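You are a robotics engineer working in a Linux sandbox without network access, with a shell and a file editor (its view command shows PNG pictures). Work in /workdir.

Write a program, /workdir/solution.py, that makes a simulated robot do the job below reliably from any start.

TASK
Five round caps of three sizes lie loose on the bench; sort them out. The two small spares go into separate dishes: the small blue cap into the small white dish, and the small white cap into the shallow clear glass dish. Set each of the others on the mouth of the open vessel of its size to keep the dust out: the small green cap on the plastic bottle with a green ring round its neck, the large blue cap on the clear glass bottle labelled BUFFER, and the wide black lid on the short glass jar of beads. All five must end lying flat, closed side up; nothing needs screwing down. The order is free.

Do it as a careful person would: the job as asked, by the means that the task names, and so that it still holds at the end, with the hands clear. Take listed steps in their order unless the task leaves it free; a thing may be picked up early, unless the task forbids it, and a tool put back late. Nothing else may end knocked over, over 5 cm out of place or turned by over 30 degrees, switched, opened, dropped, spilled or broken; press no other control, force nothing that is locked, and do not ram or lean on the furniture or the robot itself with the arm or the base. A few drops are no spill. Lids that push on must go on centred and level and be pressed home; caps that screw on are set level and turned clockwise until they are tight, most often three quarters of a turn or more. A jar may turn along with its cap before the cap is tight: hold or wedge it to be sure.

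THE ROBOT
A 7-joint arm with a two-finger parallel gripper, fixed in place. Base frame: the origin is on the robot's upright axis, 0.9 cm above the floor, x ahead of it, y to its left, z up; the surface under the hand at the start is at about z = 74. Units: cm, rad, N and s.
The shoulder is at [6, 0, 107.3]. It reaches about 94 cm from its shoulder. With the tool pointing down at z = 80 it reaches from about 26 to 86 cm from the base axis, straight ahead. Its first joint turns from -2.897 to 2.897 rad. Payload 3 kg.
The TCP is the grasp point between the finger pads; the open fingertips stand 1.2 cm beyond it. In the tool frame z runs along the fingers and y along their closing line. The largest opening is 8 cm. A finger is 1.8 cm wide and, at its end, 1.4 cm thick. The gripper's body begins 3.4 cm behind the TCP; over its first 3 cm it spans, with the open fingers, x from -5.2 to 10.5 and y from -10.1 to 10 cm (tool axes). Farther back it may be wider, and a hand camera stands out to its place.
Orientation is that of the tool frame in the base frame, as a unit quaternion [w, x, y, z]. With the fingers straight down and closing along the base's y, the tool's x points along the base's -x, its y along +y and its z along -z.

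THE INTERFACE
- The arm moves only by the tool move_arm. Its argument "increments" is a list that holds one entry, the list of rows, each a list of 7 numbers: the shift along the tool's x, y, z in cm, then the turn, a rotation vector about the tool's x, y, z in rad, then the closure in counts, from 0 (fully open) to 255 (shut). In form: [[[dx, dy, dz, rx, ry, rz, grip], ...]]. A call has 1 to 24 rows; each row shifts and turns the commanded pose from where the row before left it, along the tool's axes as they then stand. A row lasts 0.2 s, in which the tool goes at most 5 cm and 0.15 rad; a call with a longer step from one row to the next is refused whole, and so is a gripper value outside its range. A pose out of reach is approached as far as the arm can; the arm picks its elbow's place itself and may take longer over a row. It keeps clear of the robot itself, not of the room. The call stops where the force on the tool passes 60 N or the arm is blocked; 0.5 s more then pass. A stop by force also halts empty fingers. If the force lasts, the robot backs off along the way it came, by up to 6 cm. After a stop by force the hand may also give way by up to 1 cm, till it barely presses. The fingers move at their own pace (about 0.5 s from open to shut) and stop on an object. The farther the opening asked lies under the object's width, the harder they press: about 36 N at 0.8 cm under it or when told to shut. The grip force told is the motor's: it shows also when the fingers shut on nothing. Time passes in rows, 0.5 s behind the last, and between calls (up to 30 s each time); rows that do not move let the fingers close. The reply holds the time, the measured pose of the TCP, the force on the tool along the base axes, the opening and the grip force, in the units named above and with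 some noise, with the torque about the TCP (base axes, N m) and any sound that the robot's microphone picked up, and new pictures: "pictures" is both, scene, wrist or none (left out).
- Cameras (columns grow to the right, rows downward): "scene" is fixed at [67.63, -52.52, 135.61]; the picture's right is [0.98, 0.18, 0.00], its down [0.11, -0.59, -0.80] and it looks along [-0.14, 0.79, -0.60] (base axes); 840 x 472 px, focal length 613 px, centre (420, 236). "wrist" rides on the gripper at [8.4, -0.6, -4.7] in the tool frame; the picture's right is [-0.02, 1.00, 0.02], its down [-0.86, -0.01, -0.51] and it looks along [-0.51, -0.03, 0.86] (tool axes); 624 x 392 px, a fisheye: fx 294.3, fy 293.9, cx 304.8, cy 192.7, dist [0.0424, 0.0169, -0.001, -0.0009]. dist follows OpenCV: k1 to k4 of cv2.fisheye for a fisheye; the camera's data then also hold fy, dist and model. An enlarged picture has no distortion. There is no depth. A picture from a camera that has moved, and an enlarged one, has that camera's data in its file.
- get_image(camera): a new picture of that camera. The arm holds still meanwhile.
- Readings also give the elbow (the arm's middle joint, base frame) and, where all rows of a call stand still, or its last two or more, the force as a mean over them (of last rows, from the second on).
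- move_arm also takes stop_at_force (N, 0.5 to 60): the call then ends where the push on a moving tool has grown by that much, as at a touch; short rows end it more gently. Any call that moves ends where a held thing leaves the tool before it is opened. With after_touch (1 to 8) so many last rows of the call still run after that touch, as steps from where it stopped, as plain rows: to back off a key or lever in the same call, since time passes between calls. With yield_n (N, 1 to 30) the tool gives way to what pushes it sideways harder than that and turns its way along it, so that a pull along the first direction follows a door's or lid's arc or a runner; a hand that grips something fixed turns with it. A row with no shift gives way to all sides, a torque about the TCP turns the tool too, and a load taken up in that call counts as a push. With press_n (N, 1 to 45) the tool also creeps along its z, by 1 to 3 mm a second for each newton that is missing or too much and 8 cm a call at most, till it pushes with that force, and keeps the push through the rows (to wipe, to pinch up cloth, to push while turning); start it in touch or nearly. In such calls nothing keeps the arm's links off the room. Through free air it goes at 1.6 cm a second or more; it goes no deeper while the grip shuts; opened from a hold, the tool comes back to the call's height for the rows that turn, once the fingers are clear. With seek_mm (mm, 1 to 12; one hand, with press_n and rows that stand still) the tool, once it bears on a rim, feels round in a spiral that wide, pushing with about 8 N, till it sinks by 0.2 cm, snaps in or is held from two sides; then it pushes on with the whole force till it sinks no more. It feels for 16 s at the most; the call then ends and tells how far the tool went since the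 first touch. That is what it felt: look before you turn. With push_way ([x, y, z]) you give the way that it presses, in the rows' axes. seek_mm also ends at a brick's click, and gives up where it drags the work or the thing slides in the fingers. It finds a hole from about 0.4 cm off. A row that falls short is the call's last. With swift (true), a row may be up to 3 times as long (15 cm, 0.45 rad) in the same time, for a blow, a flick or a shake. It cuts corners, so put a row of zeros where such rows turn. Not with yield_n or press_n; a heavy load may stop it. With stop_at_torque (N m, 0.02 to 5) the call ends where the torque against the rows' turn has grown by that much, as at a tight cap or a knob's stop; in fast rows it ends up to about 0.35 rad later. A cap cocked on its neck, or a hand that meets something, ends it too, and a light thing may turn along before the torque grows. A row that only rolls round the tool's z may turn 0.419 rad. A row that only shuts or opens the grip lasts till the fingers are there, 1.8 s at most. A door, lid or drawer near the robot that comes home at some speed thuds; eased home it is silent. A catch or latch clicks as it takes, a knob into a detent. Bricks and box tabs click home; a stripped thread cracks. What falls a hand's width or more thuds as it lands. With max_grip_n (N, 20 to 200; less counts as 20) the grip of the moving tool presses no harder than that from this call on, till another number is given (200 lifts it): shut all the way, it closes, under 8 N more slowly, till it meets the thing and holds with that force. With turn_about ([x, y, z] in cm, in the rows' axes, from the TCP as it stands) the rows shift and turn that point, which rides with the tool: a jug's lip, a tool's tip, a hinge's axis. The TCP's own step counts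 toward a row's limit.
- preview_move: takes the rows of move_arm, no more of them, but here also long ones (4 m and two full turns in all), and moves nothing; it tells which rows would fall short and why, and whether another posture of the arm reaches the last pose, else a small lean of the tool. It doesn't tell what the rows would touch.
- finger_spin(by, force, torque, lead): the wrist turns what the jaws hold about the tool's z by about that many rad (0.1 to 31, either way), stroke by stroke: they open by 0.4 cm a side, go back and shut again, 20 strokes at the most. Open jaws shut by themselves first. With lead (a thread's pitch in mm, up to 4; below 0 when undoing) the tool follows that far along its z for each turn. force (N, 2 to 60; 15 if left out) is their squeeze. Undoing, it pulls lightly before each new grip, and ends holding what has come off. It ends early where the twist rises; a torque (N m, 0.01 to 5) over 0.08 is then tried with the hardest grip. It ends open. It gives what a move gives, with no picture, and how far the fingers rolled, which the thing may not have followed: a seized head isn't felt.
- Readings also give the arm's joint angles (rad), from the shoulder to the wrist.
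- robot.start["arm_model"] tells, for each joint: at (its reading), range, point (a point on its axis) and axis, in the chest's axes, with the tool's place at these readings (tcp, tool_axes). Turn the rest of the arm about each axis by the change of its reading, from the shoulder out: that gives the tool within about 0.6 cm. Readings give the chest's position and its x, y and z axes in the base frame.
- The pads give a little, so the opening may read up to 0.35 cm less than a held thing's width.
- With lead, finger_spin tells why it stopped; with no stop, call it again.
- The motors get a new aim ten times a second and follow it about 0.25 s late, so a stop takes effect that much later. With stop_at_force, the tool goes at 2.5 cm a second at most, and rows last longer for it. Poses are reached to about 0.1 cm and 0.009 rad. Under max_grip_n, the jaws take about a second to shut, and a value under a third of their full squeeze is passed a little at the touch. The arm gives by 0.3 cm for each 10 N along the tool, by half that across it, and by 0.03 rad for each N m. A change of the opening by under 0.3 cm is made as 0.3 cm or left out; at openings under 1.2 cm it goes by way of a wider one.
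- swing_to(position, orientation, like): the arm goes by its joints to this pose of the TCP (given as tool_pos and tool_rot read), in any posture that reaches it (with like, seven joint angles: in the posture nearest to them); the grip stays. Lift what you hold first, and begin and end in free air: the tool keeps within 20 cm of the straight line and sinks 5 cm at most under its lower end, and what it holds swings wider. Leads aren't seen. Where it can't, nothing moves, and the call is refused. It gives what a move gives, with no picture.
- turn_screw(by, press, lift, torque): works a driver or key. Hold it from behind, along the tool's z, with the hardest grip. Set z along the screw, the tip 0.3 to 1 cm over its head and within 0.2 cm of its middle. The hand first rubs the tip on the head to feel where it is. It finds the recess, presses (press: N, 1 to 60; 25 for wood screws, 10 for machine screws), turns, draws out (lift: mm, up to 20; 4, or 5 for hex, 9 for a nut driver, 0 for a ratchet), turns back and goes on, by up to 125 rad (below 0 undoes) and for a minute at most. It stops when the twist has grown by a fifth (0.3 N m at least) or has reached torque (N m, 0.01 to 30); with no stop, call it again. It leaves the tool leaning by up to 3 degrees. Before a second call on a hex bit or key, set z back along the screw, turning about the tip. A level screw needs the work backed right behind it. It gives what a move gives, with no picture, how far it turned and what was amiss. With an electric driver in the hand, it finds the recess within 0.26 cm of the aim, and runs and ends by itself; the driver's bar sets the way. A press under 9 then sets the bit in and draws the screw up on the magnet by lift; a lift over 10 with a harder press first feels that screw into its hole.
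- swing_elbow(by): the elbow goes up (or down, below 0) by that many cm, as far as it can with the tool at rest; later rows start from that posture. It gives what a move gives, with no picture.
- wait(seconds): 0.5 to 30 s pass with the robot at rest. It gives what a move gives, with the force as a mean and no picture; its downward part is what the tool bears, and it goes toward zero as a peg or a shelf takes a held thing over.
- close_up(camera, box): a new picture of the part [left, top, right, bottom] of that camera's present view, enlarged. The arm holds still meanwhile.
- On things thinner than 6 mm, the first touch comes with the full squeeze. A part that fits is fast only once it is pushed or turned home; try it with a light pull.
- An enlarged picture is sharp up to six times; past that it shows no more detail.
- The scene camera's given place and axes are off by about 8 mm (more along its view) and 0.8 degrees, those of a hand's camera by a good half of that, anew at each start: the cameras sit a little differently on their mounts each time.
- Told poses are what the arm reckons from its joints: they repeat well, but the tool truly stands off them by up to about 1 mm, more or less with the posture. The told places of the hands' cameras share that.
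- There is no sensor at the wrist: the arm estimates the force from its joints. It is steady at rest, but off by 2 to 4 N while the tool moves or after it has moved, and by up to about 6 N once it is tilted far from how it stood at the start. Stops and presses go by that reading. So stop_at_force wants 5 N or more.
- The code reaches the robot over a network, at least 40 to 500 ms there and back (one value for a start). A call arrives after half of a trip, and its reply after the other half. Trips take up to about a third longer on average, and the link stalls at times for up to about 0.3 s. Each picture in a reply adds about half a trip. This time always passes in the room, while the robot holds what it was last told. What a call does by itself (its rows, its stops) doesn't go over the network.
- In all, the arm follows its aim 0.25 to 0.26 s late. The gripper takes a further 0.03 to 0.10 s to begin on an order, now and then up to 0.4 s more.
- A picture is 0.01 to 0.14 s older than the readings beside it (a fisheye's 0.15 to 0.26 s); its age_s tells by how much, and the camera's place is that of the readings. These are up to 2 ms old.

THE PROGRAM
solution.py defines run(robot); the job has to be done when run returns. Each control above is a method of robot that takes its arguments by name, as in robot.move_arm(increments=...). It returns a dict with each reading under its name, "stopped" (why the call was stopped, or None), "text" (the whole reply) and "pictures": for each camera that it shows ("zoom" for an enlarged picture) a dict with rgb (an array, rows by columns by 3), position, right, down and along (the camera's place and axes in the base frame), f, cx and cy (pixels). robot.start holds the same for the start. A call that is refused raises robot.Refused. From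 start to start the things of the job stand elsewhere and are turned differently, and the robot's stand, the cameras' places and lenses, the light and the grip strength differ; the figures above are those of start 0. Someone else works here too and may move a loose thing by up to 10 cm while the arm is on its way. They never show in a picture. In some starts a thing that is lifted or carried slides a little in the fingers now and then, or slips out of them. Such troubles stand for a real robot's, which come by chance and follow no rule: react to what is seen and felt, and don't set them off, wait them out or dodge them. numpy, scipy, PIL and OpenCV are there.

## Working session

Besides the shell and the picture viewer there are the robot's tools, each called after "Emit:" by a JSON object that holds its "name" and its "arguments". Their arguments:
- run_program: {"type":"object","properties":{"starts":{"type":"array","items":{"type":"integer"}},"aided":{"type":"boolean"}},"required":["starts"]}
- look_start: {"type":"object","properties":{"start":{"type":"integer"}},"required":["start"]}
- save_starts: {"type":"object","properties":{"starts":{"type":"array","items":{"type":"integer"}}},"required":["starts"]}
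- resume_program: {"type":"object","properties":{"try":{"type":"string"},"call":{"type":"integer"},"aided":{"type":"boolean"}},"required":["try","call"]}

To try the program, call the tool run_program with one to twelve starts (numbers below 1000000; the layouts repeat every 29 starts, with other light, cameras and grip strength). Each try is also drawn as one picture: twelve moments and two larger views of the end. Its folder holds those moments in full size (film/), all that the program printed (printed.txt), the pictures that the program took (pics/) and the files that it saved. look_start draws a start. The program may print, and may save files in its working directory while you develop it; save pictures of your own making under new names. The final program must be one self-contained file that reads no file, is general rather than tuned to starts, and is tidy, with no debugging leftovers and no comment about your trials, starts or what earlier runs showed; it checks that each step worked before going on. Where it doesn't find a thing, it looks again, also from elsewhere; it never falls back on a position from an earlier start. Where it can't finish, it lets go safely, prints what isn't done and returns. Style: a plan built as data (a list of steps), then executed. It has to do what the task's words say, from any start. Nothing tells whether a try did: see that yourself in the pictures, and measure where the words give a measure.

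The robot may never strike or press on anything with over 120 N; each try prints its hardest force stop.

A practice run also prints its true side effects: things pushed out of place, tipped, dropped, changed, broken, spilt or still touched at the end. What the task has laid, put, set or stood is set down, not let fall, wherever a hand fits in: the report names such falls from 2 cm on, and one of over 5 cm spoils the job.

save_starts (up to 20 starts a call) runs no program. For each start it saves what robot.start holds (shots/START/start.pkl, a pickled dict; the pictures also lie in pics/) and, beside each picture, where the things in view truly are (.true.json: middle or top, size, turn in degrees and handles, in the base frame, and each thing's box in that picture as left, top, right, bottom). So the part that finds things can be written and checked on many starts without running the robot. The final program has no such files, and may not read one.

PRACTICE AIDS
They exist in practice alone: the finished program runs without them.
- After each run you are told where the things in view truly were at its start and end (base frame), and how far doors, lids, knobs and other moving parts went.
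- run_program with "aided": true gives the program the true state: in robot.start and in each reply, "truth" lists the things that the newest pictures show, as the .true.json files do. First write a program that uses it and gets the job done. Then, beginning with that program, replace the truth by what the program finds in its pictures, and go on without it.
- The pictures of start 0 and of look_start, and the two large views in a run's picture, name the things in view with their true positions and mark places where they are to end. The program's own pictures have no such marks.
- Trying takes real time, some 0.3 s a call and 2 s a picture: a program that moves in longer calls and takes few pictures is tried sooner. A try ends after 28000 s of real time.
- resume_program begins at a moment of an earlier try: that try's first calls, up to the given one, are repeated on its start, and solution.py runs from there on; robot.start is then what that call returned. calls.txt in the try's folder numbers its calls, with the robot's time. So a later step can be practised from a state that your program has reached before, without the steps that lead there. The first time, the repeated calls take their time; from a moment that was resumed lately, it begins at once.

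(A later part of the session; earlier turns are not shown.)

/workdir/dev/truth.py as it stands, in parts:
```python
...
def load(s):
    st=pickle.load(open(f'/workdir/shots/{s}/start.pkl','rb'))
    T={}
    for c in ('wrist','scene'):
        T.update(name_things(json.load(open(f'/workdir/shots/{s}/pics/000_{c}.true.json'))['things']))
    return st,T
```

```bash
cd /workdir && ls -la . parts dev runs && cat parts/a_head.py parts/b_arm.py
```

```text
.:
total 48
drwxr-xr-x  8 agent agent  4096 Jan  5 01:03 .
drwxr-xr-x 22 root  root   4096 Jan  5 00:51 ..
drwxr-xr-x  2 agent agent  4096 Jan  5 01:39 dev
drwxr-xr-x  2 agent agent  4096 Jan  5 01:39 parts
drwxr-xr-x  2 agent agent  4096 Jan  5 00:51 pics
drwxr-xr-x 21 agent agent  4096 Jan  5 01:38 runs
drwxr-xr-x 40 agent agent  4096 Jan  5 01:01 shots
-rw-r--r--  1 agent agent 12854 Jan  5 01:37 solution.py
drwxr-xr-x  3 agent agent  4096 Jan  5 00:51 start0

dev:
total 8012
drwxr-xr-x 2 agent agent    4096 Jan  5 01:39 .
drwxr-xr-x 8 agent agent    4096 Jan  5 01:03 ..
-rw-r--r-- 1 agent agent    3767 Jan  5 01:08 aid1.py
-rw-r--r-- 1 agent agent    6401 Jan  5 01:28 aid2.py
-rw-r--r-- 1 agent agent    2436 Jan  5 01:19 aid3.py
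-rw-r--r-- 1 agent agent    1081 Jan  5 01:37 aid4.py
-rw-r--r-- 1 agent agent    1038 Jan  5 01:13 aidlib.py
-rw-r--r-- 1 agent agent    1035 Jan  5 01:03 handcheck.py
-rw-r--r-- 1 agent agent     951 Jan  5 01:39 load.py
-rw-r--r-- 1 agent agent     345 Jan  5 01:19 logs.py
-rw-r--r-- 1 agent agent 2171524 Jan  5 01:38 m1.png
-rw-r--r-- 1 agent agent 4027823 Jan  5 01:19 m2.png
-rw-r--r-- 1 agent agent 1930096 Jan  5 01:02 m3.png
-rw-r--r-- 1 agent agent     724 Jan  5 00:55 mont.py
-rw-r--r-- 1 agent agent    1207 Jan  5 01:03 reach.py
-rw-r--r-- 1 agent agent     752 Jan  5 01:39 t1.py
-rw-r--r-- 1 agent agent    1562 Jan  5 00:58 tab.py
-rw-r--r-- 1 agent agent     996 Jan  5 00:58 truth.py

parts:
total 36
drwxr-xr-x 2 agent agent  4096 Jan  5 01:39 .
drwxr-xr-x 8 agent agent  4096 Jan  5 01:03 ..
-rw-r--r-- 1 agent agent  1430 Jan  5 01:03 a_head.py
-rw-r--r-- 1 agent agent  7822 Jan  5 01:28 b_arm.py
-rw-r--r-- 1 agent agent 12277 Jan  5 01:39 c_see.py
-rw-r--r-- 1 agent agent  1483 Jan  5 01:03 d_plan.py

runs:
total 84
drwxr-xr-x 21 agent agent 4096 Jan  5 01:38 .
drwxr-xr-x  8 agent agent 4096 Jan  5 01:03 ..
drwxr-xr-x  4 agent agent 4096 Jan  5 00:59 003_start0
drwxr-xr-x  4 agent agent 4096 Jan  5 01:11 005_start0
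drwxr-xr-x  4 agent agent 4096 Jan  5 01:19 006_start29
drwxr-xr-x  4 agent agent 4096 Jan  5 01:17 006_start6
drwxr-xr-x  4 agent agent 4096 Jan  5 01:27 007_start29
drwxr-xr-x  4 agent agent 4096 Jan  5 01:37 008_start1
drwxr-xr-x  4 agent agent 4096 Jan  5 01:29 008_start10
drwxr-xr-x  4 agent agent 4096 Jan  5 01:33 008_start12
drwxr-xr-x  4 agent agent 4096 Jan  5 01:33 008_start13
drwxr-xr-x  4 agent agent 4096 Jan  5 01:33 008_start15
drwxr-xr-x  4 agent agent 4096 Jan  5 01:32 008_start20
drwxr-xr-x  4 agent agent 4096 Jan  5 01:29 008_start24
drwxr-xr-x  4 agent agent 4096 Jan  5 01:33 008_start25
drwxr-xr-x  4 agent agent 4096 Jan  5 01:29 008_start27
drwxr-xr-x  4 agent agent 4096 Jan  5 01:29 008_start5
drwxr-xr-x  4 agent agent 4096 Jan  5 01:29 008_start8
drwxr-xr-x  4 agent agent 4096 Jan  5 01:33 008_start9
drwxr-xr-x  4 agent agent 4096 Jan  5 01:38 009_start1
drwxr-xr-x  4 agent agent 4096 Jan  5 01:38 009_start5
"""Sorts five loose caps: two into dishes, three onto the mouths of their vessels.

Lengths are in cm and angles in rad, in the base frame unless told otherwise.
"""
from dataclasses import dataclass, field, replace

import cv2
import numpy as np
from scipy import ndimage
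from scipy.optimize import least_squares
from scipy.spatial.transform import Rotation

UP = np.array([0.0, 0.0, 1.0])


class Trouble(Exception):
    """A step did not work out; the text tells why."""


def wrap(angle):
    return (angle + np.pi) % (2 * np.pi) - np.pi


def turn(rotation_vector):
    return Rotation.from_rotvec(rotation_vector).as_matrix()


def heading(angle):
    """The level unit vector(s) at that bearing."""
    return np.stack([np.cos(angle), np.sin(angle), np.zeros_like(angle)], axis=-1)


def tool_frame(reply):
    """The TCP's position and the tool's axes (as columns) in a reply."""
    w, x, y, z = reply["tool_rot"]
    return np.array(reply["tool_pos"], float), Rotation.from_quat([x, y, z, w]).as_matrix()


def tool_axes(yaw, tilt):
    """Tool axes with a level closing line; yaw is the bearing of the camera's side, which tilt raises."""
    yaw, tilt = np.broadcast_arrays(np.asarray(yaw, float), np.asarray(tilt, float))
    side, sin, cos = heading(yaw), np.sin(tilt)[..., None], np.cos(tilt)[..., None]
    x, z = cos * side + sin * UP, sin * side - cos * UP
    return np.stack([x, np.cross(z, x), z], axis=-1)


# ---------------------------------------------------------------- the arm

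FULL_OPENING = 8.0
FINGERTIP = 1.2          # how far the fingertips stand beyond the TCP
FINGER_HALF_WIDTH = 0.9


class Kinematics:
    """The arm's joint chain; works on many postures at once."""

    def __init__(self, start):
        model = start["arm_model"]
        origin, axes = np.array(start["chest position"]), np.array(start["chest axes"])
        self.at = np.array(model["at"])
        self.limits = np.array(model["range"])
        self.points = origin + np.array(model["point"]) @ axes
        self.axes = np.array(model["axis"]) @ axes
        self.tcp = origin + np.array(model["tcp"]) @ axes
        self.tool = (np.array(model["tool_axes"]) @ axes).T
        self.shoulder = self.points[0]

    def polar(self, position):
        """Bearing and level distance from the shoulder."""
        offset = np.asarray(position)[..., :2] - self.shoulder[:2]
        return np.arctan2(offset[..., 1], offset[..., 0]), np.linalg.norm(offset, axis=-1)

    def point_at(self, bearing, distance, height):
        return np.append(self.shoulder[:2] + distance * heading(bearing)[:2], height)

    def roll(self, bearing, yaw):
        """About where the last joint stands for this yaw; 0 has the camera toward the shoulder."""
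        middle = self.limits[6].mean()
        return middle + wrap(bearing + np.pi - yaw - middle)

    def forward(self, joints):
        """TCP, tool axes, joint points and joint axes for each row of joint angles."""
        rotation, shift = np.tile(np.eye(3), (len(joints), 1, 1)), np.zeros((len(joints), 3))
        points, axes = [], []
        for point, axis, change in zip(self.points, self.axes, (joints - self.at).T):
            points.append(rotation @ point + shift)
            axes.append(rotation @ axis)
            rotation = rotation @ turn(change[:, None] * axis)
            shift = points[-1] - rotation @ point
        return rotation @ self.tcp + shift, rotation @ self.tool, np.stack(points, 1), np.stack(axes, 1)

    def solve(self, positions, yaws, tilts):
        """Elbow-up postures for the poses: the room left to the joint limits (below 0 if
        out of reach), and the joint points."""
        goal = tool_axes(yaws, tilts)
        bearings, _ = self.polar(positions)
        joints = np.tile([0.0, 0.6, 0.0, 1.5, 0.0, 0.8, 0.0], (len(goal), 1))
        joints[:, 0], joints[:, 6] = bearings, self.roll(bearings, yaws)
        freedom = np.array([1, 1, 0.4, 1, 1, 1, 1])
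        for _ in range(60):
            tcp, tool, points, axes = self.forward(joints)
            twist = Rotation.from_matrix(goal @ tool.transpose(0, 2, 1)).as_rotvec()
            error = np.hstack([(positions - tcp) / 30, twist])
            slopes = np.concatenate([np.cross(axes, tcp[:, None] - points) / 30, axes], 2) * freedom[:, None]
            gram = slopes.transpose(0, 2, 1) @ slopes + 1e-3 * np.eye(6)
            step = freedom * (slopes @ np.linalg.solve(gram, error[..., None]))[..., 0]
            step /= np.maximum(1, np.abs(step).max(1, keepdims=True) / 0.2)
            joints = np.clip(joints + step, *self.limits.T)
        room = np.minimum(joints - self.limits[:, 0], self.limits[:, 1] - joints).min(1)
        return np.where(np.linalg.norm(error, axis=1) < 2e-3, room, -1.0), points


def box_points(xs, ys, zs, spacing=1.0):
    """Points over the faces of a box."""
    lines = [np.linspace(a, b, int(np.ceil(abs(b - a) / spacing)) + 1) for a, b in (xs, ys, zs)]
    grid = np.stack(np.meshgrid(*lines, indexing="ij"), -1)
    outer = np.ones(grid.shape[:3], bool)
    outer[1:-1, 1:-1, 1:-1] = False
    return grid[outer]


def hand_points(opening):
    """The outline of the gripper and its camera, in the tool frame."""
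    jaw = opening / 2
    boxes = [((-2.1, 2.1), (-10.1, 10.1), (-3.4, -6.0)), ((-3.0, 3.0), (-10.2, 10.2), (-7.0, -14.5)),
             ((-5.2, -3.0), (-1.7, 1.7), (-4.6, -10.0)), ((7.0, 11.6), (-2.2, 2.2), (-3.8, -8.0)),
             ((3.0, 8.0), (-1.0, 1.0), (-6.5, -10.0)), ((-4.4, 4.4), (-3.5, 3.5), (-11.0, -20.0))]
    for side in (-1, 1):
        boxes.append(((-0.9, 0.9), (side * jaw, side * (jaw + 1.4)), (FINGERTIP, -0.8)))
        boxes.append(((-1.1, 1.1), (side * jaw, side * (jaw + 2.7)), (-1.8, -3.4)))
    return np.vstack([box_points(*box, spacing=1.3) for box in boxes])


def finger_drop(tilt):
    """How far the lowest corner of the fingers lies under the TCP."""
    return FINGERTIP * np.cos(tilt) + FINGER_HALF_WIDTH * np.abs(np.sin(tilt))


class Arm:
    """Moves the tool to poses given as position, yaw and tilt."""

    def __init__(self, robot):
        self.robot = robot
        self.model = Kinematics(robot.start)
        self.reply = robot.start
        self.aim = tool_frame(robot.start)
        self.closure = 0

    @property
    def position(self):
        return tool_frame(self.reply)[0]

    @property
    def axes(self):
        return tool_frame(self.reply)[1]

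    @property
    def yaw_and_tilt(self):
        x, y, z = self.axes.T
        return np.arctan2(y[0], -y[1]), np.arctan2(x[2], -z[2])

    def follow(self, poses, **options):
        """Takes one row to each pose; tells why the motion was stopped, or None."""
        for first in range(0, len(poses), 24):
            rows = []
            for position, axes in poses[first:first + 24]:
                shift = (position - self.aim[0]) @ self.aim[1]
                twist = Rotation.from_matrix(self.aim[1].T @ axes).as_rotvec()
                rows.append([*map(float, shift), *map(float, twist), self.closure])
                self.aim = position, axes
            self.reply = self.robot.move_arm(increments=[rows], **options)
            if self.reply["stopped"] or "press_n" in options:
                self.aim = tool_frame(self.reply)
                return self.reply["stopped"]
        return None

    def line(self, goal, axes=None, step=2.0, **options):
        """Goes straight to the goal, step cm a row."""
        position, start_axes = self.aim
        twist = np.zeros(3) if axes is None else Rotation.from_matrix(axes @ start_axes.T).as_rotvec()
        count = int(max(np.linalg.norm(goal - position) / step, np.linalg.norm(twist) / 0.12)) + 1
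        parts = np.arange(1, count + 1) / count
        return self.follow([(position + t * (goal - position), turn(t * twist) @ start_axes) for t in parts], **options)

    def arc(self, goal, yaw, tilt):
        """Goes round the shoulder to the pose, rolling the hand the way its last joint allows."""
        def coordinates(position, yaw, tilt):
            bearing, distance = self.model.polar(position)
            return np.array([bearing, distance, position[2], self.model.roll(bearing, yaw), tilt])

        begin, end = coordinates(self.position, *self.yaw_and_tilt), coordinates(goal, yaw, tilt)
        change = end - begin
        length = np.linalg.norm([change[0] * max(begin[1], end[1]), change[1], change[2]])
        count = int(max(length / 3.0, np.hypot(change[0] - change[3], change[4]) / 0.12)) + 1
        poses = []
        for bearing, distance, height, roll, lean in np.linspace(begin, end, count + 1)[1:]:
            poses.append((self.model.point_at(bearing, distance, height), tool_axes(bearing + np.pi - roll, lean)))
        return self.follow(poses)

    def home_in(self, goal, step=0.8):
        """Comes down to the goal, making up for the arm's offset on the last half centimetre."""
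        return (self.line(goal + 0.5 * UP, step=step)
                or self.line(goal + self.aim[0] - self.position, step=step))

    def set_opening(self, opening, **options):
        self.closure = int(round(255 * (1 - np.clip(opening / FULL_OPENING, 0, 1))))
        self.follow([self.aim] * 3, **options)
        return self.reply["width"]
```

```bash
cd /workdir && cat parts/c_see.py parts/d_plan.py
```

```text
# ---------------------------------------------------------------- seeing


@dataclass(frozen=True)
class Kind:
    """A round thing as it looks when the small caps are 3.3 cm wide; true sizes are measured."""
    colour: str          # how its outline stands out: blue, green, dark or light
    radius: float        # of that outline
    level: float         # height of the outline's middle over the bench
    depth: float = 0.0   # height of the outlined part
    band: float = 0.0    # width of the ring, where the outline is not filled
    top: float = 0.0     # height of the mouth of a dish or vessel
    girth: float = 0.0   # radius of its body
    sink: float = 0.0    # how far a cap goes down past the mouth


KINDS = {
    "small blue cap": Kind("blue", 1.65, 0.75, 1.5),
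    "small white cap": Kind("light", 1.65, 0.75, 1.5),
    "small green cap": Kind("green", 1.65, 0.75, 1.5),
    "large blue cap": Kind("blue", 2.19, 1.21, 2.42),
    "black lid": Kind("dark", 2.54, 0.71, 1.42),
    "white dish": Kind("light", 3.5, 2.2, top=2.2, girth=3.55, sink=1.8),
    "glass dish": Kind("dark", 4.08, 1.3, band=0.15, top=1.3, girth=4.1, sink=0.95),
    "plastic bottle": Kind("green", 1.6, 13.3, 0.2, band=0.3, top=14.8, girth=3.35, sink=0.92),
    "buffer bottle": Kind("dark", 1.65, 12.7, band=0.26, top=12.7, girth=3.3, sink=1.44),
    "bead jar": Kind("dark", 2.45, 7.4, 0.2, band=0.3, top=8.7, girth=3.0, sink=0.78),
}


@dataclass(frozen=True)
class Thing:
    """A thing as measured: the middle of its outline, its size against its kind's, and its axis."""
    kind: Kind
    centre: np.ndarray
    scale: float
    axis: np.ndarray = field(default_factory=UP.copy)

    @property
    def radius(self):
        return self.kind.radius * self.scale

    @property
    def depth(self):
        return self.kind.depth * self.scale

    def edge_points(self):
        """Points round both rounded edges of the outlined part."""
        bevel = min(0.06 * self.scale, self.depth / 2)
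        profile = np.array([(self.radius, bevel - self.depth / 2), (self.radius - bevel, -self.depth / 2),
                            (self.radius, self.depth / 2 - bevel), (self.radius - bevel, self.depth / 2)])
        ring = heading(np.linspace(0, 2 * np.pi, 180, endpoint=False))
        half_way = (self.axis + UP) / np.linalg.norm(self.axis + UP)
        ring = ring - 2 * np.outer(ring @ half_way, half_way)
        return (self.centre + profile[:, :1, None] * ring + profile[:, 1:, None] * self.axis).reshape(-1, 3)


def sample(image, pixels):
    pixels = pixels.astype(np.float32)
    return cv2.remap(image, pixels[..., 0], pixels[..., 1], cv2.INTER_LINEAR)


class View:
    """A picture with its camera. mount holds the camera's shift and turn against its told pose."""

    def __init__(self, picture, mount):
        self.rgb = picture["rgb"].astype(np.float32)
        self.told_position = np.array(picture["position"], float)
        self.told_axes = np.array([picture["right"], picture["down"], picture["along"]], float).T
        self.focal = np.array([picture["f"], picture.get("fy", picture["f"])])
        self.middle = np.array([picture["cx"], picture["cy"]]) - 0.5
        self.dist = picture.get("dist")
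        self.mount = mount
        self.usable = np.ones(self.rgb.shape[:2], np.float32)
        self.masks = {}
        if self.dist is not None:
            black, _ = ndimage.label(cv2.blur(self.rgb.max(2), (3, 3)) < 12)
            corners = [label for label in black[[0, 0, -1, -1], [0, -1, 0, -1]] if label]
            self.usable[ndimage.binary_dilation(np.isin(black, corners), iterations=5)] = 0

    @property
    def position(self):
        return self.told_position + self.told_axes @ self.mount[:3]

    @property
    def axes(self):
        return self.told_axes @ turn(self.mount[3:])

    def project(self, points):
        local = (points - self.position) @ self.axes
        if self.dist is None:
            return self.middle + self.focal * local[..., :2] / np.maximum(local[..., 2:], 0.1)
        aside = np.linalg.norm(local[..., :2], axis=-1, keepdims=True) + 1e-9
        angle = np.arctan2(aside, local[..., 2:]).clip(max=1.6)
        bent = angle * np.polyval([*self.dist[::-1], 1], angle ** 2)
        return self.middle + self.focal * local[..., :2] * bent / aside

    def pixels_per_cm(self, point):
        return self.focal[0] / np.linalg.norm(point - self.position)

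    def hide(self, points):
        """Marks what lies behind these points as not seen."""
        hull = cv2.convexHull(self.project(points).clip(-5000, 5000).astype(np.int32))
        cv2.fillConvexPoly(self.usable, hull, 0)

    def mask(self, kind):
        """From 0 to 1, how much each pixel looks like the outlined part of that kind."""
        key = "line" if kind.colour == "dark" and kind.band else kind.colour
        if key not in self.masks:
            logs = np.log(cv2.GaussianBlur(self.rgb, (0, 0), 0.6) + 8)
            grey = logs.mean(2)
            red, green, blue = (logs - np.median((logs - grey[..., None])[self.usable > 0], axis=0)).transpose(2, 0, 1)
            if key == "blue":
                strength = (blue - np.maximum(red, green) - 0.12) / 0.2
            elif key == "green":
                strength = (green - np.maximum(red, blue) - 0.06) / 0.12
            elif key == "line":
                disc = cv2.getStructuringElement(cv2.MORPH_ELLIPSE, (9, 9))
                strength = (cv2.morphologyEx(grey, cv2.MORPH_BLACKHAT, disc) - 0.05) / 0.15
            else:
                around = np.log(cv2.medianBlur(self.rgb.mean(2).astype(np.uint8), 151) + 8.0)
                strength = (grey - around - 0.06) / 0.12 if key == "light" else (around - grey - 0.2) / 0.25
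            self.masks[key] = (strength.clip(0, 1) * self.usable).astype(np.float32)
        return self.masks[key]


class Grid:
    """A level grid over a part of the bench, on which views are laid over one another."""

    def __init__(self, low, high, cell):
        self.low, self.cell = np.array(low[:2], float), cell
        self.knots = np.ceil((np.array(high[:2]) - self.low) / (8 * cell)).astype(int)

    def place(self, row, column):
        return self.low + self.cell * np.stack([column, row], axis=-1)

    def overlay(self, views, images, height):
        """The mean of the images as they fall on the plane at that height, and how many views see each cell."""
        xs, ys = (self.low[i] + self.cell * (8 * np.arange(self.knots[i]) + 3.5) for i in (0, 1))
        points = np.stack(np.broadcast_arrays(xs[None], ys[:, None], height), axis=-1)
        total = count = 0
        for view, image in zip(views, images):
            pixels = cv2.resize(view.project(points).astype(np.float32), None, fx=8, fy=8)
            total, count = total + sample(image, pixels), count + sample(view.usable, pixels)
        return total / np.maximum(count, min(3, len(views))), count

    def band_mean(self, image, inner, outer):
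        """For each cell, the image's mean over the ring between these radii."""
        reach = int(outer / self.cell) + 2
        distance = np.hypot(*np.mgrid[-reach:reach + 1, -reach:reach + 1])
        kernel = np.minimum(outer / self.cell + 0.5 - distance, distance - inner / self.cell + 0.5).clip(0, 1)
        return cv2.filter2D(image, -1, kernel / kernel.sum(), borderType=cv2.BORDER_CONSTANT)

    def likeness(self, image, kind, scale):
        """For each cell, how well the overlaid masks show that kind's disc or ring there."""
        radius, band = kind.radius * scale, kind.band * scale
        if not band:
            return self.band_mean(image, 0.5 * radius, 0.95 * radius) - self.band_mean(image, radius + 0.3, radius + 0.9)
        beside = self.band_mean(image, radius + 0.2, radius + 0.6) + self.band_mean(image, radius - band - 0.6, radius - band - 0.2)
        return self.band_mean(image, radius - band, radius) - beside / 2


def candidates(views, kind, bench, scale, low, high, count=4):
    """The likeliest places of that kind within the area, best first, each with its likeness."""
    grid = Grid(low, high, 0.12 if kind.band else 0.25)
    masks = [view.mask(kind) for view in views]
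    sizes = scale * (np.linspace(0.94, 1.06, 7) if kind.band else np.ones(1))
    scores = np.array([grid.likeness(grid.overlay(views, masks, bench + kind.level * size)[0], kind, size) for size in sizes])
    best, found = scores.max(0), []
    for _ in range(count):
        row, column = np.unravel_index(best.argmax(), best.shape)
        size = sizes[scores[:, row, column].argmax()]
        found.append((best[row, column], Thing(kind, np.append(grid.place(row, column), bench + kind.level * size), size)))
        cv2.circle(best, (int(column), int(row)), int(2.5 / grid.cell), -1, -1)
    return found


CONTRASTS = {"blue": (-0.6, -0.4, 1.0), "green": (-0.7, 1.0, -0.3), "dark": (-0.33,) * 3, "light": (0.33,) * 3}


@dataclass
class Edges:
    """Where a thing's outline was found in a view."""
    view: View
    indices: np.ndarray   # into the thing's edge points
    pixels: np.ndarray
    normals: np.ndarray
    sought: int           # at how many points it should have shown

    def misses(self, thing):
        """In pixels, how far the thing's outline lies outside the edges found."""
        return ((self.view.project(thing.edge_points()[self.indices]) - self.pixels) * self.normals).sum(1)


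def find_edges(view, thing, reach):
    """Looks for the thing's outline within reach cm of where it should be."""
    normals = heading(np.linspace(0, 2 * np.pi, 72, endpoint=False))[:, :2]
    projected = view.project(thing.edge_points())
    indices = (projected @ normals.T).argmax(0)
    density = view.pixels_per_cm(thing.centre)
    span = max(reach * density, 2.0) + 2
    steps = np.arange(-span, span + 0.01, 0.5)
    lines = projected[indices, None] + steps[:, None] * normals[:, None]
    across = normals[:, None, ::-1] * (1, -1) * max(0.6, 0.02 * density)
    colours = np.mean([sample(view.rgb, lines + k * across) for k in (-2, -1, 0, 1, 2)], axis=0)
    inside = colours @ CONTRASTS[thing.kind.colour] / (colours.mean((1, 2))[:, None] + 10)
    fall = -2 * ndimage.gaussian_filter1d(inside, 1.5, axis=1, order=1)
    peak = 4 + (fall * (1 - 0.5 * (steps / span) ** 2))[:, 4:-4].argmax(1)
    before, at, after = (fall[np.arange(len(peak)), peak + k] for k in (-1, 0, 1))
    offset = steps[peak] + 0.25 * (before - after) / np.minimum(before - 2 * at + after, -1e-9)
    visible = sample(view.usable, lines).min(1) > 0.99
    found = visible & (at > 0.012) & (at >= np.maximum(before, after))
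    pixels = projected[indices] + offset[:, None] * normals
    return Edges(view, indices[found], pixels[found], normals[found], int(visible.sum()))


def support(edges, thing):
    """The part of the outline in sight that lies on edges."""
    slack = max(1.0, 0.06 * edges.view.pixels_per_cm(thing.centre))
    return (np.abs(edges.misses(thing)) < slack).sum() / max(edges.sought, 24)


def fit(views, thing, spreads, reaches=(0.5, 0.25, 0.12)):
    """Fits the outline to the views. spreads tells how far x, y, z, the size and the axis may be off."""
    spreads = np.append(spreads, [spreads[4]] * 2)

    def changed(amounts):
        change = amounts * spreads
        return replace(thing, centre=thing.centre + change[:3], scale=thing.scale * (1 + change[3]),
                       axis=turn(change[4:]) @ thing.axis)

    amounts = np.zeros(7)
    for reach in reaches:
        found = [find_edges(view, changed(amounts), reach) for view in views]
        amounts = robust_solve(lambda trial: np.concatenate([edges.misses(changed(trial)) for edges in found]), amounts)
    return changed(amounts), [support(edges, changed(amounts)) for edges in found]


def robust_solve(misses, start):
    """Brings the misses (pixels) toward zero in spite of outliers, with unknowns of about unit size."""
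    for _ in range(4):
        errors = np.abs(misses(start))
        usual = max(0.4, 2 * np.median(errors)) if len(errors) else 1.0
        weights = 1 / (1 + (errors / usual) ** 2) / max(usual, 1.0)
        start = least_squares(lambda trial: np.append(weights * misses(trial), trial), start, method="lm", max_nfev=3 * (len(start) + 1)).x
    return start


# ---------------------------------------------------------------- choosing the hand's attitude

YAWS = np.radians(np.arange(0, 360, 6))
TILTS = np.radians(np.arange(-15, 51, 5))


def clearance(points, columns):
    """Distance from each point to the nearest upright column (x, y, radius, top)."""
    nearest = np.full(points.shape[:-1], 20.0)
    for x, y, radius, top in columns:
        aside, above = np.hypot(points[..., 0] - x, points[..., 1] - y) - radius, points[..., 2] - top
        outside = np.hypot(np.maximum(aside, 0), np.maximum(above, 0))
        nearest = np.minimum(nearest, outside + np.minimum(np.maximum(aside, above), 0))
    return nearest


def attitude_costs(model, tip, opening, columns, bench):
    tilts, yaws = (grid.ravel() for grid in np.meshgrid(TILTS, YAWS, indexing="ij"))
    positions = tip + finger_drop(tilts)[:, None] * UP
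    room, joints = model.solve(positions, yaws, tilts)
    room = np.minimum(room, model.solve(positions + 6 * UP, yaws, tilts)[0])
    hand = hand_points(opening)
    points = positions[:, None] + hand @ tool_axes(yaws, tilts).transpose(0, 2, 1)
    forearm = joints[:, 4, None] + np.linspace(0, 1, 6)[:, None] * (joints[:, 3, None] - joints[:, 4, None])
    gap = np.minimum(clearance(points, columns).min(1), clearance(forearm, columns).min(1) - 8)
    floor = np.minimum(points[:, hand[:, 2] < -3, 2].min(1), forearm[..., 2].min(1) - 7) - bench
    return [v.reshape(len(TILTS), -1) for v in (room, gap, floor)]
```

```bash
cd /workdir && for f in dev/mont.py dev/truth.py dev/logs.py dev/load.py dev/t1.py dev/aidlib.py dev/aid4.py; do echo "#### $f"; cat $f; done
```

```text
#### dev/mont.py
import sys,cv2,numpy as np
def mont(ims,cols,scale=1):
    h=max(i.shape[0] for i in ims);w=max(i.shape[1] for i in ims)
    rows=(len(ims)+cols-1)//cols
    o=np.zeros((rows*h,cols*w,3),np.uint8)
    for k,i in enumerate(ims):
        if i.ndim==2:i=np.dstack([i]*3)
        o[k//cols*h:k//cols*h+i.shape[0],k%cols*w:k%cols*w+i.shape[1]]=i
    if scale!=1:o=cv2.resize(o,None,fx=scale,fy=scale,interpolation=cv2.INTER_AREA if scale<1 else cv2.INTER_CUBIC)
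    return o
if __name__=='__main__':
    out=sys.argv[1];cols=int(sys.argv[2]);sc=float(sys.argv[3])
    ims=[]
    for f in sys.argv[4:]:
        i=cv2.imread(f);cv2.putText(i,f[-40:],(5,15),0,0.5,(0,255,255),1);ims.append(i)
    cv2.imwrite(out,mont(ims,cols,sc))
#### dev/truth.py
import json,pickle,numpy as np
def name_things(things):
    "names in order: blue small, dish, white, petri, green, ..."
    out={};prev=None
    caps=[t for t in things if t['name']=='bottle cap']
    for i,t in enumerate(things):
        n=t['name']
        if n=='bottle cap':
            nx=things[i+1]['name'] if i+1<len(things) else ''
            if len(caps)==3: n=['blue','white','green'][[id(c) for c in caps].index(id(t))]
            else: n={'weighing dish':'blue','petri dish':'white','sample bottle':'green'}.get(nx,'cap?')
        n={'weighing dish':'dish','petri dish':'petri','sample bottle':'sample','cap':'large','lab bottle':'buffer','jar lid':'lid','bead jar':'jar'}.get(n,n)
        while n in out:n+='+'
        out[n]=t
    return out
def load(s):
    st=pickle.load(open(f'/workdir/shots/{s}/start.pkl','rb'))
    T={}
    for c in ('wrist','scene'):
        T.update(name_things(json.load(open(f'/workdir/shots/{s}/pics/000_{c}.true.json'))['things']))
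    return st,T
#### dev/logs.py
import pickle,cv2,glob,numpy as np
from mont import mont
def loadlog(d):
    L=pickle.load(open(glob.glob(f'/workdir/runs/{d}/log.pkl')[-1],'rb'))
    for e in L:e['pic']['rgb']=cv2.imdecode(e['pic']['rgb'],1)
    return L
def bgr(e,t=None):
    i=e['pic']['rgb'][...,::-1].copy();cv2.putText(i,t or e['tag'],(5,20),0,.7,(0,255,255),2);return i
#### dev/load.py
import os
os.environ['OMP_NUM_THREADS']='1';os.environ['OPENBLAS_NUM_THREADS']='1'
for f in ('a_head','b_arm','c_see'):exec(open(f'/workdir/parts/{f}.py').read())
from logs import *
import time,sys
np.set_printoptions(precision=2,suppress=True,linewidth=200)
N=dict(zip(('blue','white','green','large','lid','dish','petri','sample','buffer','jar'),KINDS))
def mkview(e,mount,margin=.6):
    v=View(e['pic'],mount if e['cam']!='scene' else np.zeros(6));p,R=e['tool'];j=e['width']/2;m=margin
    if e['cam']!='scene':
        for s in(-1,1):
            v.hide(p+box_points((-.9-m,.9+m),(s*(j-m),s*(j+1.4+m)),(1.2+m,-.9),9)@R.T)
            v.hide(p+np.vstack([box_points((-.9-m,.9+m),(s*(j-m),s*(j+1.4+m)),(-.5,-.9),9),box_points((-1.1-m,1.1+m),(s*(j+1-m),s*(j+2.7+m)),(-2.5,-3.5),9)])@R.T)
    return v
def truething(T,n):
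    k=KINDS[N[n]];s=T['sample']['size'][2]/14.8
    return Thing(k,np.r_[T[n]['centre'][:2],T[n]['foot_top_z'][0]+k.level*s],s)
#### dev/t1.py
exec(open('load.py').read())
for d in sorted(glob.glob('/workdir/runs/00[68]_*')):
    L=loadlog(os.path.basename(d));mount=np.zeros(6);T=L[0]['T'];T.update(L[1]['T'])
    V=[mkview(e,mount) for e in L if e['tag'] in('inner','outer','roll') or (e['tag']=='start' and e['cam']=='wrist')]
    b=T['green']['foot_top_z'][0];s=T['sample']['size'][2]/14.8
    t0=time.time();o=''
    c=np.array(T['large']['centre'])
    for n in N:
        C=candidates(V,KINDS[N[n]],b,s,c-60,c+60)
        t=truething(T,n);ok=[np.linalg.norm(x.centre[:2]-t.centre[:2])<1.3 for _,x in C]
        o+=f" {n} %.2f/%.2f"%(max([a for (a,_),k in zip(C,ok) if k]+[0]),max(a for (a,_),k in zip(C,ok) if not k))
    print(os.path.basename(d)[4:],o,round(time.time()-t0),flush=True)
#### dev/aidlib.py
import pickle
def name_things(things,T):
    caps=[t for t in things if t['name']=='bottle cap']
    for i,t in enumerate(things):
        n=t['name']
        if 'size' not in t: continue
        if n=='bottle cap':
            if len(caps)==3: n=['blue','white','green'][[id(c) for c in caps].index(id(t))]
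            else: n=min(('blue','white','green'),key=lambda k:np.linalg.norm(np.array(T[k]['centre'])-t['centre']))
        n={'weighing dish':'dish','petri dish':'petri','sample bottle':'sample','cap':'large','lab bottle':'buffer','jar lid':'lid','bead jar':'jar'}.get(n,n)
        if n not in('blue','white','green','dish','petri','sample','large','buffer','lid','jar'): n+=str(np.round(t['centre'][:2]))
        T[n]=t
    return T
def cols(T,skip):
    C=[]
    for n,t in T.items():
        if n in skip or 'size' not in t:continue
        x,y,_=t['centre'];r=t['size'][0]/2;z0,z1=t['foot_top_z']
        if n in('sample','buffer'):C+=[(x,y,r,z0+.75*(z1-z0)),(x,y,r*.67,z1+.3)]
        else:C.append((x,y,r,z1))
    return C
#### dev/aid4.py
def run(robot):
    np.set_printoptions(suppress=True,precision=3)
    print(list(robot.start))
    arm=Arm(robot);K=arm.model
    T=name_things(robot.start['truth'],{});b=T['green']['foot_top_z'][0]
    mv=robot.move_arm
    class R:
        Refused=robot.Refused
        def move_arm(s,**k):
            print('PRE',robot.preview_move(increments=k['increments'])['text'][:300])
            r=mv(**k);print('GOT',r['stopped'],'|',r['text'].split('clock')[0][:300],r['joint angles'],r['tool_pos']-arm.aim[0],r['clock']);return r
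    arm.robot=R()
    mid=np.mean([K.polar(np.array(T[k]['centre']))[0] for k in('green','large','blue')])+.08
    a=mid-np.radians(32)*.9
    try:
      if b>80:
        arm.arc(K.point_at(a,75,b+29),a,.75)
        y=mid+np.pi-1.6
        arm.arc(K.point_at(mid,62,b+26)+8*heading(y),y,0.15)
        arm.follow([arm.aim]*2)
      else:
        arm.arc(K.point_at(mid,75,b+24),mid,.3)
        arm.arc(K.point_at(mid,92,b+24),mid,.3)
        arm.line(K.point_at(mid,89,b+24))
        arm.line(K.point_at(mid,80,b+24))
    except Exception as e:print(e)
```

```bash
cd /workdir && cat dev/aid2.py; cat shots/0/pics/000_scene.true.json | python3 -c "
import json,sys
d=json.load(sys.stdin)
for t in d['things']: print(t)
"
```

```text
def run(robot):
    arm=Arm(robot);K=arm.model;log=[]
    T=name_things(robot.start['truth'],{})
    b=T['green']['foot_top_z'][0];safe=T['sample']['foot_top_z'][1]+7
    def keep(tag,r):
        old=dict(T);name_things(r['truth'],T)
        for k in old:
            if np.linalg.norm(np.array(old[k]['centre'])-T[k]['centre'])>1 and abs(T[k]['foot_top_z'][0]-b)<.2:print('CHANGED',k,old[k]['centre'],T[k]['centre'],T[k]['tilt'],'at',tag,arm.reply['clock'])
        for c,P in r['pictures'].items():
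            P=dict(P);P['rgb']=cv2.imencode('.png',P['rgb'])[1]
            log.append(dict(tag=tag,cam=c,pic=P,T=dict(T),tool=tool_frame(arm.reply),width=arm.reply['width']))
    keep('start',robot.start)
    W=robot.start['pictures']['wrist'];p0,R0=tool_frame(robot.start)
    cp=(W['position']-p0)@R0;cR=np.array([W['right'],W['down'],W['along']])@R0
    def zoom(tag,p,w):
        d=cR@((np.array(p)-arm.position)@arm.axes-cp);th=np.arctan2(np.hypot(*d[:2]),d[2]);k=W['f']*th*(1+W['dist'][0]*th**2)/np.hypot(*d[:2])
        u,v=W['cx']+k*d[0],W['cy']+k*d[1];h=W['f']*w/np.linalg.norm(d)
        try: keep(tag,robot.close_up(camera='wrist',box=[int(max(0,u-h)),int(v-max(2,min(h,v,392-v))),int(min(624,u+h)),int(v+max(2,min(h,v,392-v)))]))
        except robot.Refused as e: print('refused',tag,e,u,v,h)
    def show(tag):
        r=arm.reply;print(tag,r['tool_pos'],r['ft_force'],r['width'],r['grip_force'],(r['stopped'] or '')[:90],r['clock'])
    def travel(p,yaw,tilt):
        if arm.line(np.r_[arm.position[:2],safe]): show('LIFT STOP');print(arm.reply['text']);return True
        if arm.arc(np.r_[p[:2],safe],yaw,tilt): show('ARC STOP');print(arm.reply['text']);return True
    try:
        mid=np.mean([K.polar(np.array(T[k]['centre']))[0] for k in('green','large','blue')])+.08
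        offs=np.radians([-32,-16,0,16,32])
        for a in mid+offs:
            arm.arc(K.point_at(a,52,robot.start['tool_pos'][2]-3),a,.6);keep('inner',robot.get_image(camera='wrist'))
        for a in mid-offs*.9:
            arm.arc(K.point_at(a,75,b+29),a,.75);keep('outer',robot.get_image(camera='wrist'))
        for roll in (1.6,0,-1.6):
            y=mid+np.pi-roll
            arm.arc(K.point_at(mid,62,b+26)+8*heading(y),y,0.15);keep('roll',robot.get_image(camera='wrist'))
        for c,g in (('blue','dish'),('white','petri'),('green','sample'),('large','buffer'),('lid','jar')):
          for attempt in range(3):
            if T[c]['tilt']>20 or T[c]['centre'][2]<b:break
            r1,g1,f1=attitude_costs(K,np.r_[T[c]['centre'][:2],b+.3],T[c]['size'][0]+1.6,cols(T,[c]),b)
            zt=b+.7 if g in('dish','petri') else T[g]['foot_top_z'][1]-1
            r2,g2,f2=attitude_costs(K,np.r_[T[g]['centre'][:2],zt],T[c]['size'][0]+1,cols(T,[c,g]),b)
            q1=np.where((r1>.08)&(f1>.3),np.minimum(g1,1.4)+.3*r1+.02*g1,-9);q2=np.where((r2>.08)&(f2>.3),np.minimum(g2,2)+.3*r2+.02*np.minimum(g2,6),-9)
            q=np.minimum(q1.max(1),q2.max(1));k=np.argmax(q-np.abs(TILTS)*.5);tilt=TILTS[k];y1=YAWS[q1[k].argmax()];y2=YAWS[q2[k].argmax()]
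            print(c,'tilt %.2f q %.2f'%(tilt,q[k]))
            if q[k]<.7:break
            arm.set_opening(T[c]['size'][0]+1.6)
            p=np.r_[T[c]['centre'][:2],b+finger_drop(tilt)+(.9 if c in('blue','large') and abs(tilt)<.3 else .25)]
            p-=heading(y1)*np.sin(tilt)*.5
            travel(p,y1,tilt);R=tool_axes(y1,tilt);old=T[c]['centre']
            arm.line(p+9*UP,R);zoom('pick '+c,old,4.5)
            arm.line(p+3*UP,R);zoom('pick '+c,old,4.5)
            if np.linalg.norm(np.array(old)-T[c]['centre'])>.3:print('MOVED',c,old,T[c]['centre']);continue
            arm.home_in(p);arm.set_opening(0,max_grip_n=25);show('shut')
            if arm.reply['width']<2: arm.line(p+10*UP);keep('lost',robot.get_image(camera='scene'));print('MISSED',old,T[c]);continue
            held=(np.array(T[c]['centre'])-arm.position)@arm.axes
            R2=tool_axes(y2,tilt)
            goal=lambda:np.r_[T[g]['centre'][:2],T[g]['foot_top_z'][1]+T[c]['size'][2]/2]-R2@held
            lost=arm.line(p+4*UP,R,step=1)
            if lost:show('FIRST LIFT STOP')
            else:zoom('held '+c,arm.position+arm.axes@held,3.8)
            if lost or travel(goal(),y2,tilt):
                arm.set_opening(8);robot.wait(seconds=2);keep('lost',robot.get_image(camera='scene'));keep('lost',robot.get_image(camera='wrist'));print('LOST',T[c])
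                if T[c]['centre'][2]>b:
                    a=K.polar(np.array(T[c]['centre']))[0]
                    for d in (12,4):
                        travel(np.array(T[c]['centre'])-d*heading(a),a,.5);zoom('fallen '+c,T[c]['centre'],4.5)
                continue
            old=T[g]['centre']
            arm.line(goal()+6*UP-6*heading(y2),R2);keep('over '+g,robot.get_image(camera='wrist'))
            if np.linalg.norm(np.array(old)-T[g]['centre'])>.3:print('MOVED',g,old,T[g]['centre']);arm.line(goal()+6*UP-6*heading(y2),R2)
            top=np.r_[T[g]['centre'][:2],T[g]['foot_top_z'][1]-.7];w=6 if g in('dish','petri') else 4
            zoom('target '+g,top,w)
            arm.line(goal()+4.5*UP,R2);zoom('target '+g,top,w);zoom('held '+c,arm.position+arm.axes@held,3.8)
            h2=(np.array(T[c]['centre'])-arm.position)@arm.axes;print('slide',np.round(h2-held,2),T[c]['tilt'])
            if np.linalg.norm(h2-held)>.15:held=h2
            q=goal()
            if g=='dish':
                arm.home_in(np.r_[q[:2],T[g]['foot_top_z'][1]+.2+finger_drop(tilt)])
            else:
              for o in [0]+list(.1*np.exp(1j*np.arange(6)*np.pi/3)):
                e=np.array([np.real(o),np.imag(o),0])
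                if arm.home_in(q+e+.4*UP):show('HOME STOP');break
                arm.line(arm.aim[0]-2.5*UP,step=.16,stop_at_force=6);print('down',np.round((arm.position-q)@tool_axes(y2,0),2))
                if q[2]-arm.position[2]>.4:break
                arm.line(arm.position+.9*UP)
            arm.set_opening(arm.reply['width']+(.7 if g=='petri' else 1.4));show('open')
            arm.line(arm.position+5*UP,R2,step=1)
            zoom('done '+c,top,w);print('END',c,np.round(np.array(T[c]['centre'])-np.r_[T[g]['centre'][:2],T[g]['foot_top_z'][1]],2),T[c]['tilt'])
            break
    finally:
        pickle.dump(log,open('log.pkl','wb'))

_run=run
def run(robot):
    import contextlib
    with open('out.txt','w') as f, contextlib.redirect_stdout(f): _run(robot)
{'name': 'bottle cap', 'centre': [67.8, 9.5, 74.7], 'size': [3.3, 3.3, 1.5], 'yaw': -61.0, 'tilt': 0, 'foot_top_z': [74.0, 75.5], 'box': [487, 312, 511, 336]}
{'name': 'weighing dish', 'centre': [81.9, -2.9, 75.1], 'size': [7.1, 6.9, 2.2], 'yaw': 161.0, 'tilt': 0, 'foot_top_z': [74.0, 76.2], 'box': [580, 379, 642, 429]}
{'name': 'bottle cap', 'centre': [35.4, 42.8, 74.7], 'size': [3.3, 3.3, 1.5], 'yaw': -63.0, 'tilt': 0, 'foot_top_z': [74.0, 75.5], 'box': [332, 174, 350, 190]}
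{'name': 'petri dish', 'centre': [26.6, 51.3, 74.6], 'size': [8.2, 8.2, 1.3], 'yaw': -19.0, 'tilt': 0, 'foot_top_z': [74.0, 75.3], 'box': [290, 145, 331, 170]}
{'name': 'bottle cap', 'centre': [42.0, 35.1, 74.7], 'size': [3.3, 3.3, 1.5], 'yaw': -71.0, 'tilt': 0, 'foot_top_z': [74.0, 75.5], 'box': [355, 199, 374, 216]}
{'name': 'sample bottle', 'centre': [41.8, 64.8, 81.4], 'size': [6.7, 6.7, 14.8], 'yaw': -122.0, 'tilt': 0, 'foot_top_z': [74.0, 88.8], 'box': [380, 67, 413, 141]}
{'name': 'cap', 'centre': [55.0, 31.1, 75.2], 'size': [4.4, 4.4, 2.4], 'yaw': -64.0, 'tilt': 0, 'foot_top_z': [74.0, 76.4], 'box': [419, 211, 446, 238]}
{'name': 'lab bottle', 'centre': [60.2, 53.4, 80.3], 'size': [6.6, 6.6, 12.7], 'yaw': -70.0, 'tilt': 0, 'foot_top_z': [74.0, 86.7], 'box': [460, 104, 496, 175]}
{'name': 'jar lid', 'centre': [59.7, 16.2, 74.7], 'size': [5.1, 5.1, 1.4], 'yaw': -96.0, 'tilt': 0, 'foot_top_z': [74.0, 75.4], 'box': [431, 272, 465, 301]}
{'name': 'bead jar', 'centre': [73.6, 18.7, 78.3], 'size': [6.0, 6.0, 8.7], 'yaw': -141.0, 'tilt': 0, 'foot_top_z': [74.0, 82.7], 'box': [522, 234, 567, 301]}
{'name': 'lab beaker', 'centre': [75.2, 38.7, 78.5], 'size': [6.9, 6.5, 9.1], 'yaw': 3.0, 'tilt': 0, 'foot_top_z': [74.0, 83.1], 'box': [536, 162, 580, 226]}
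```

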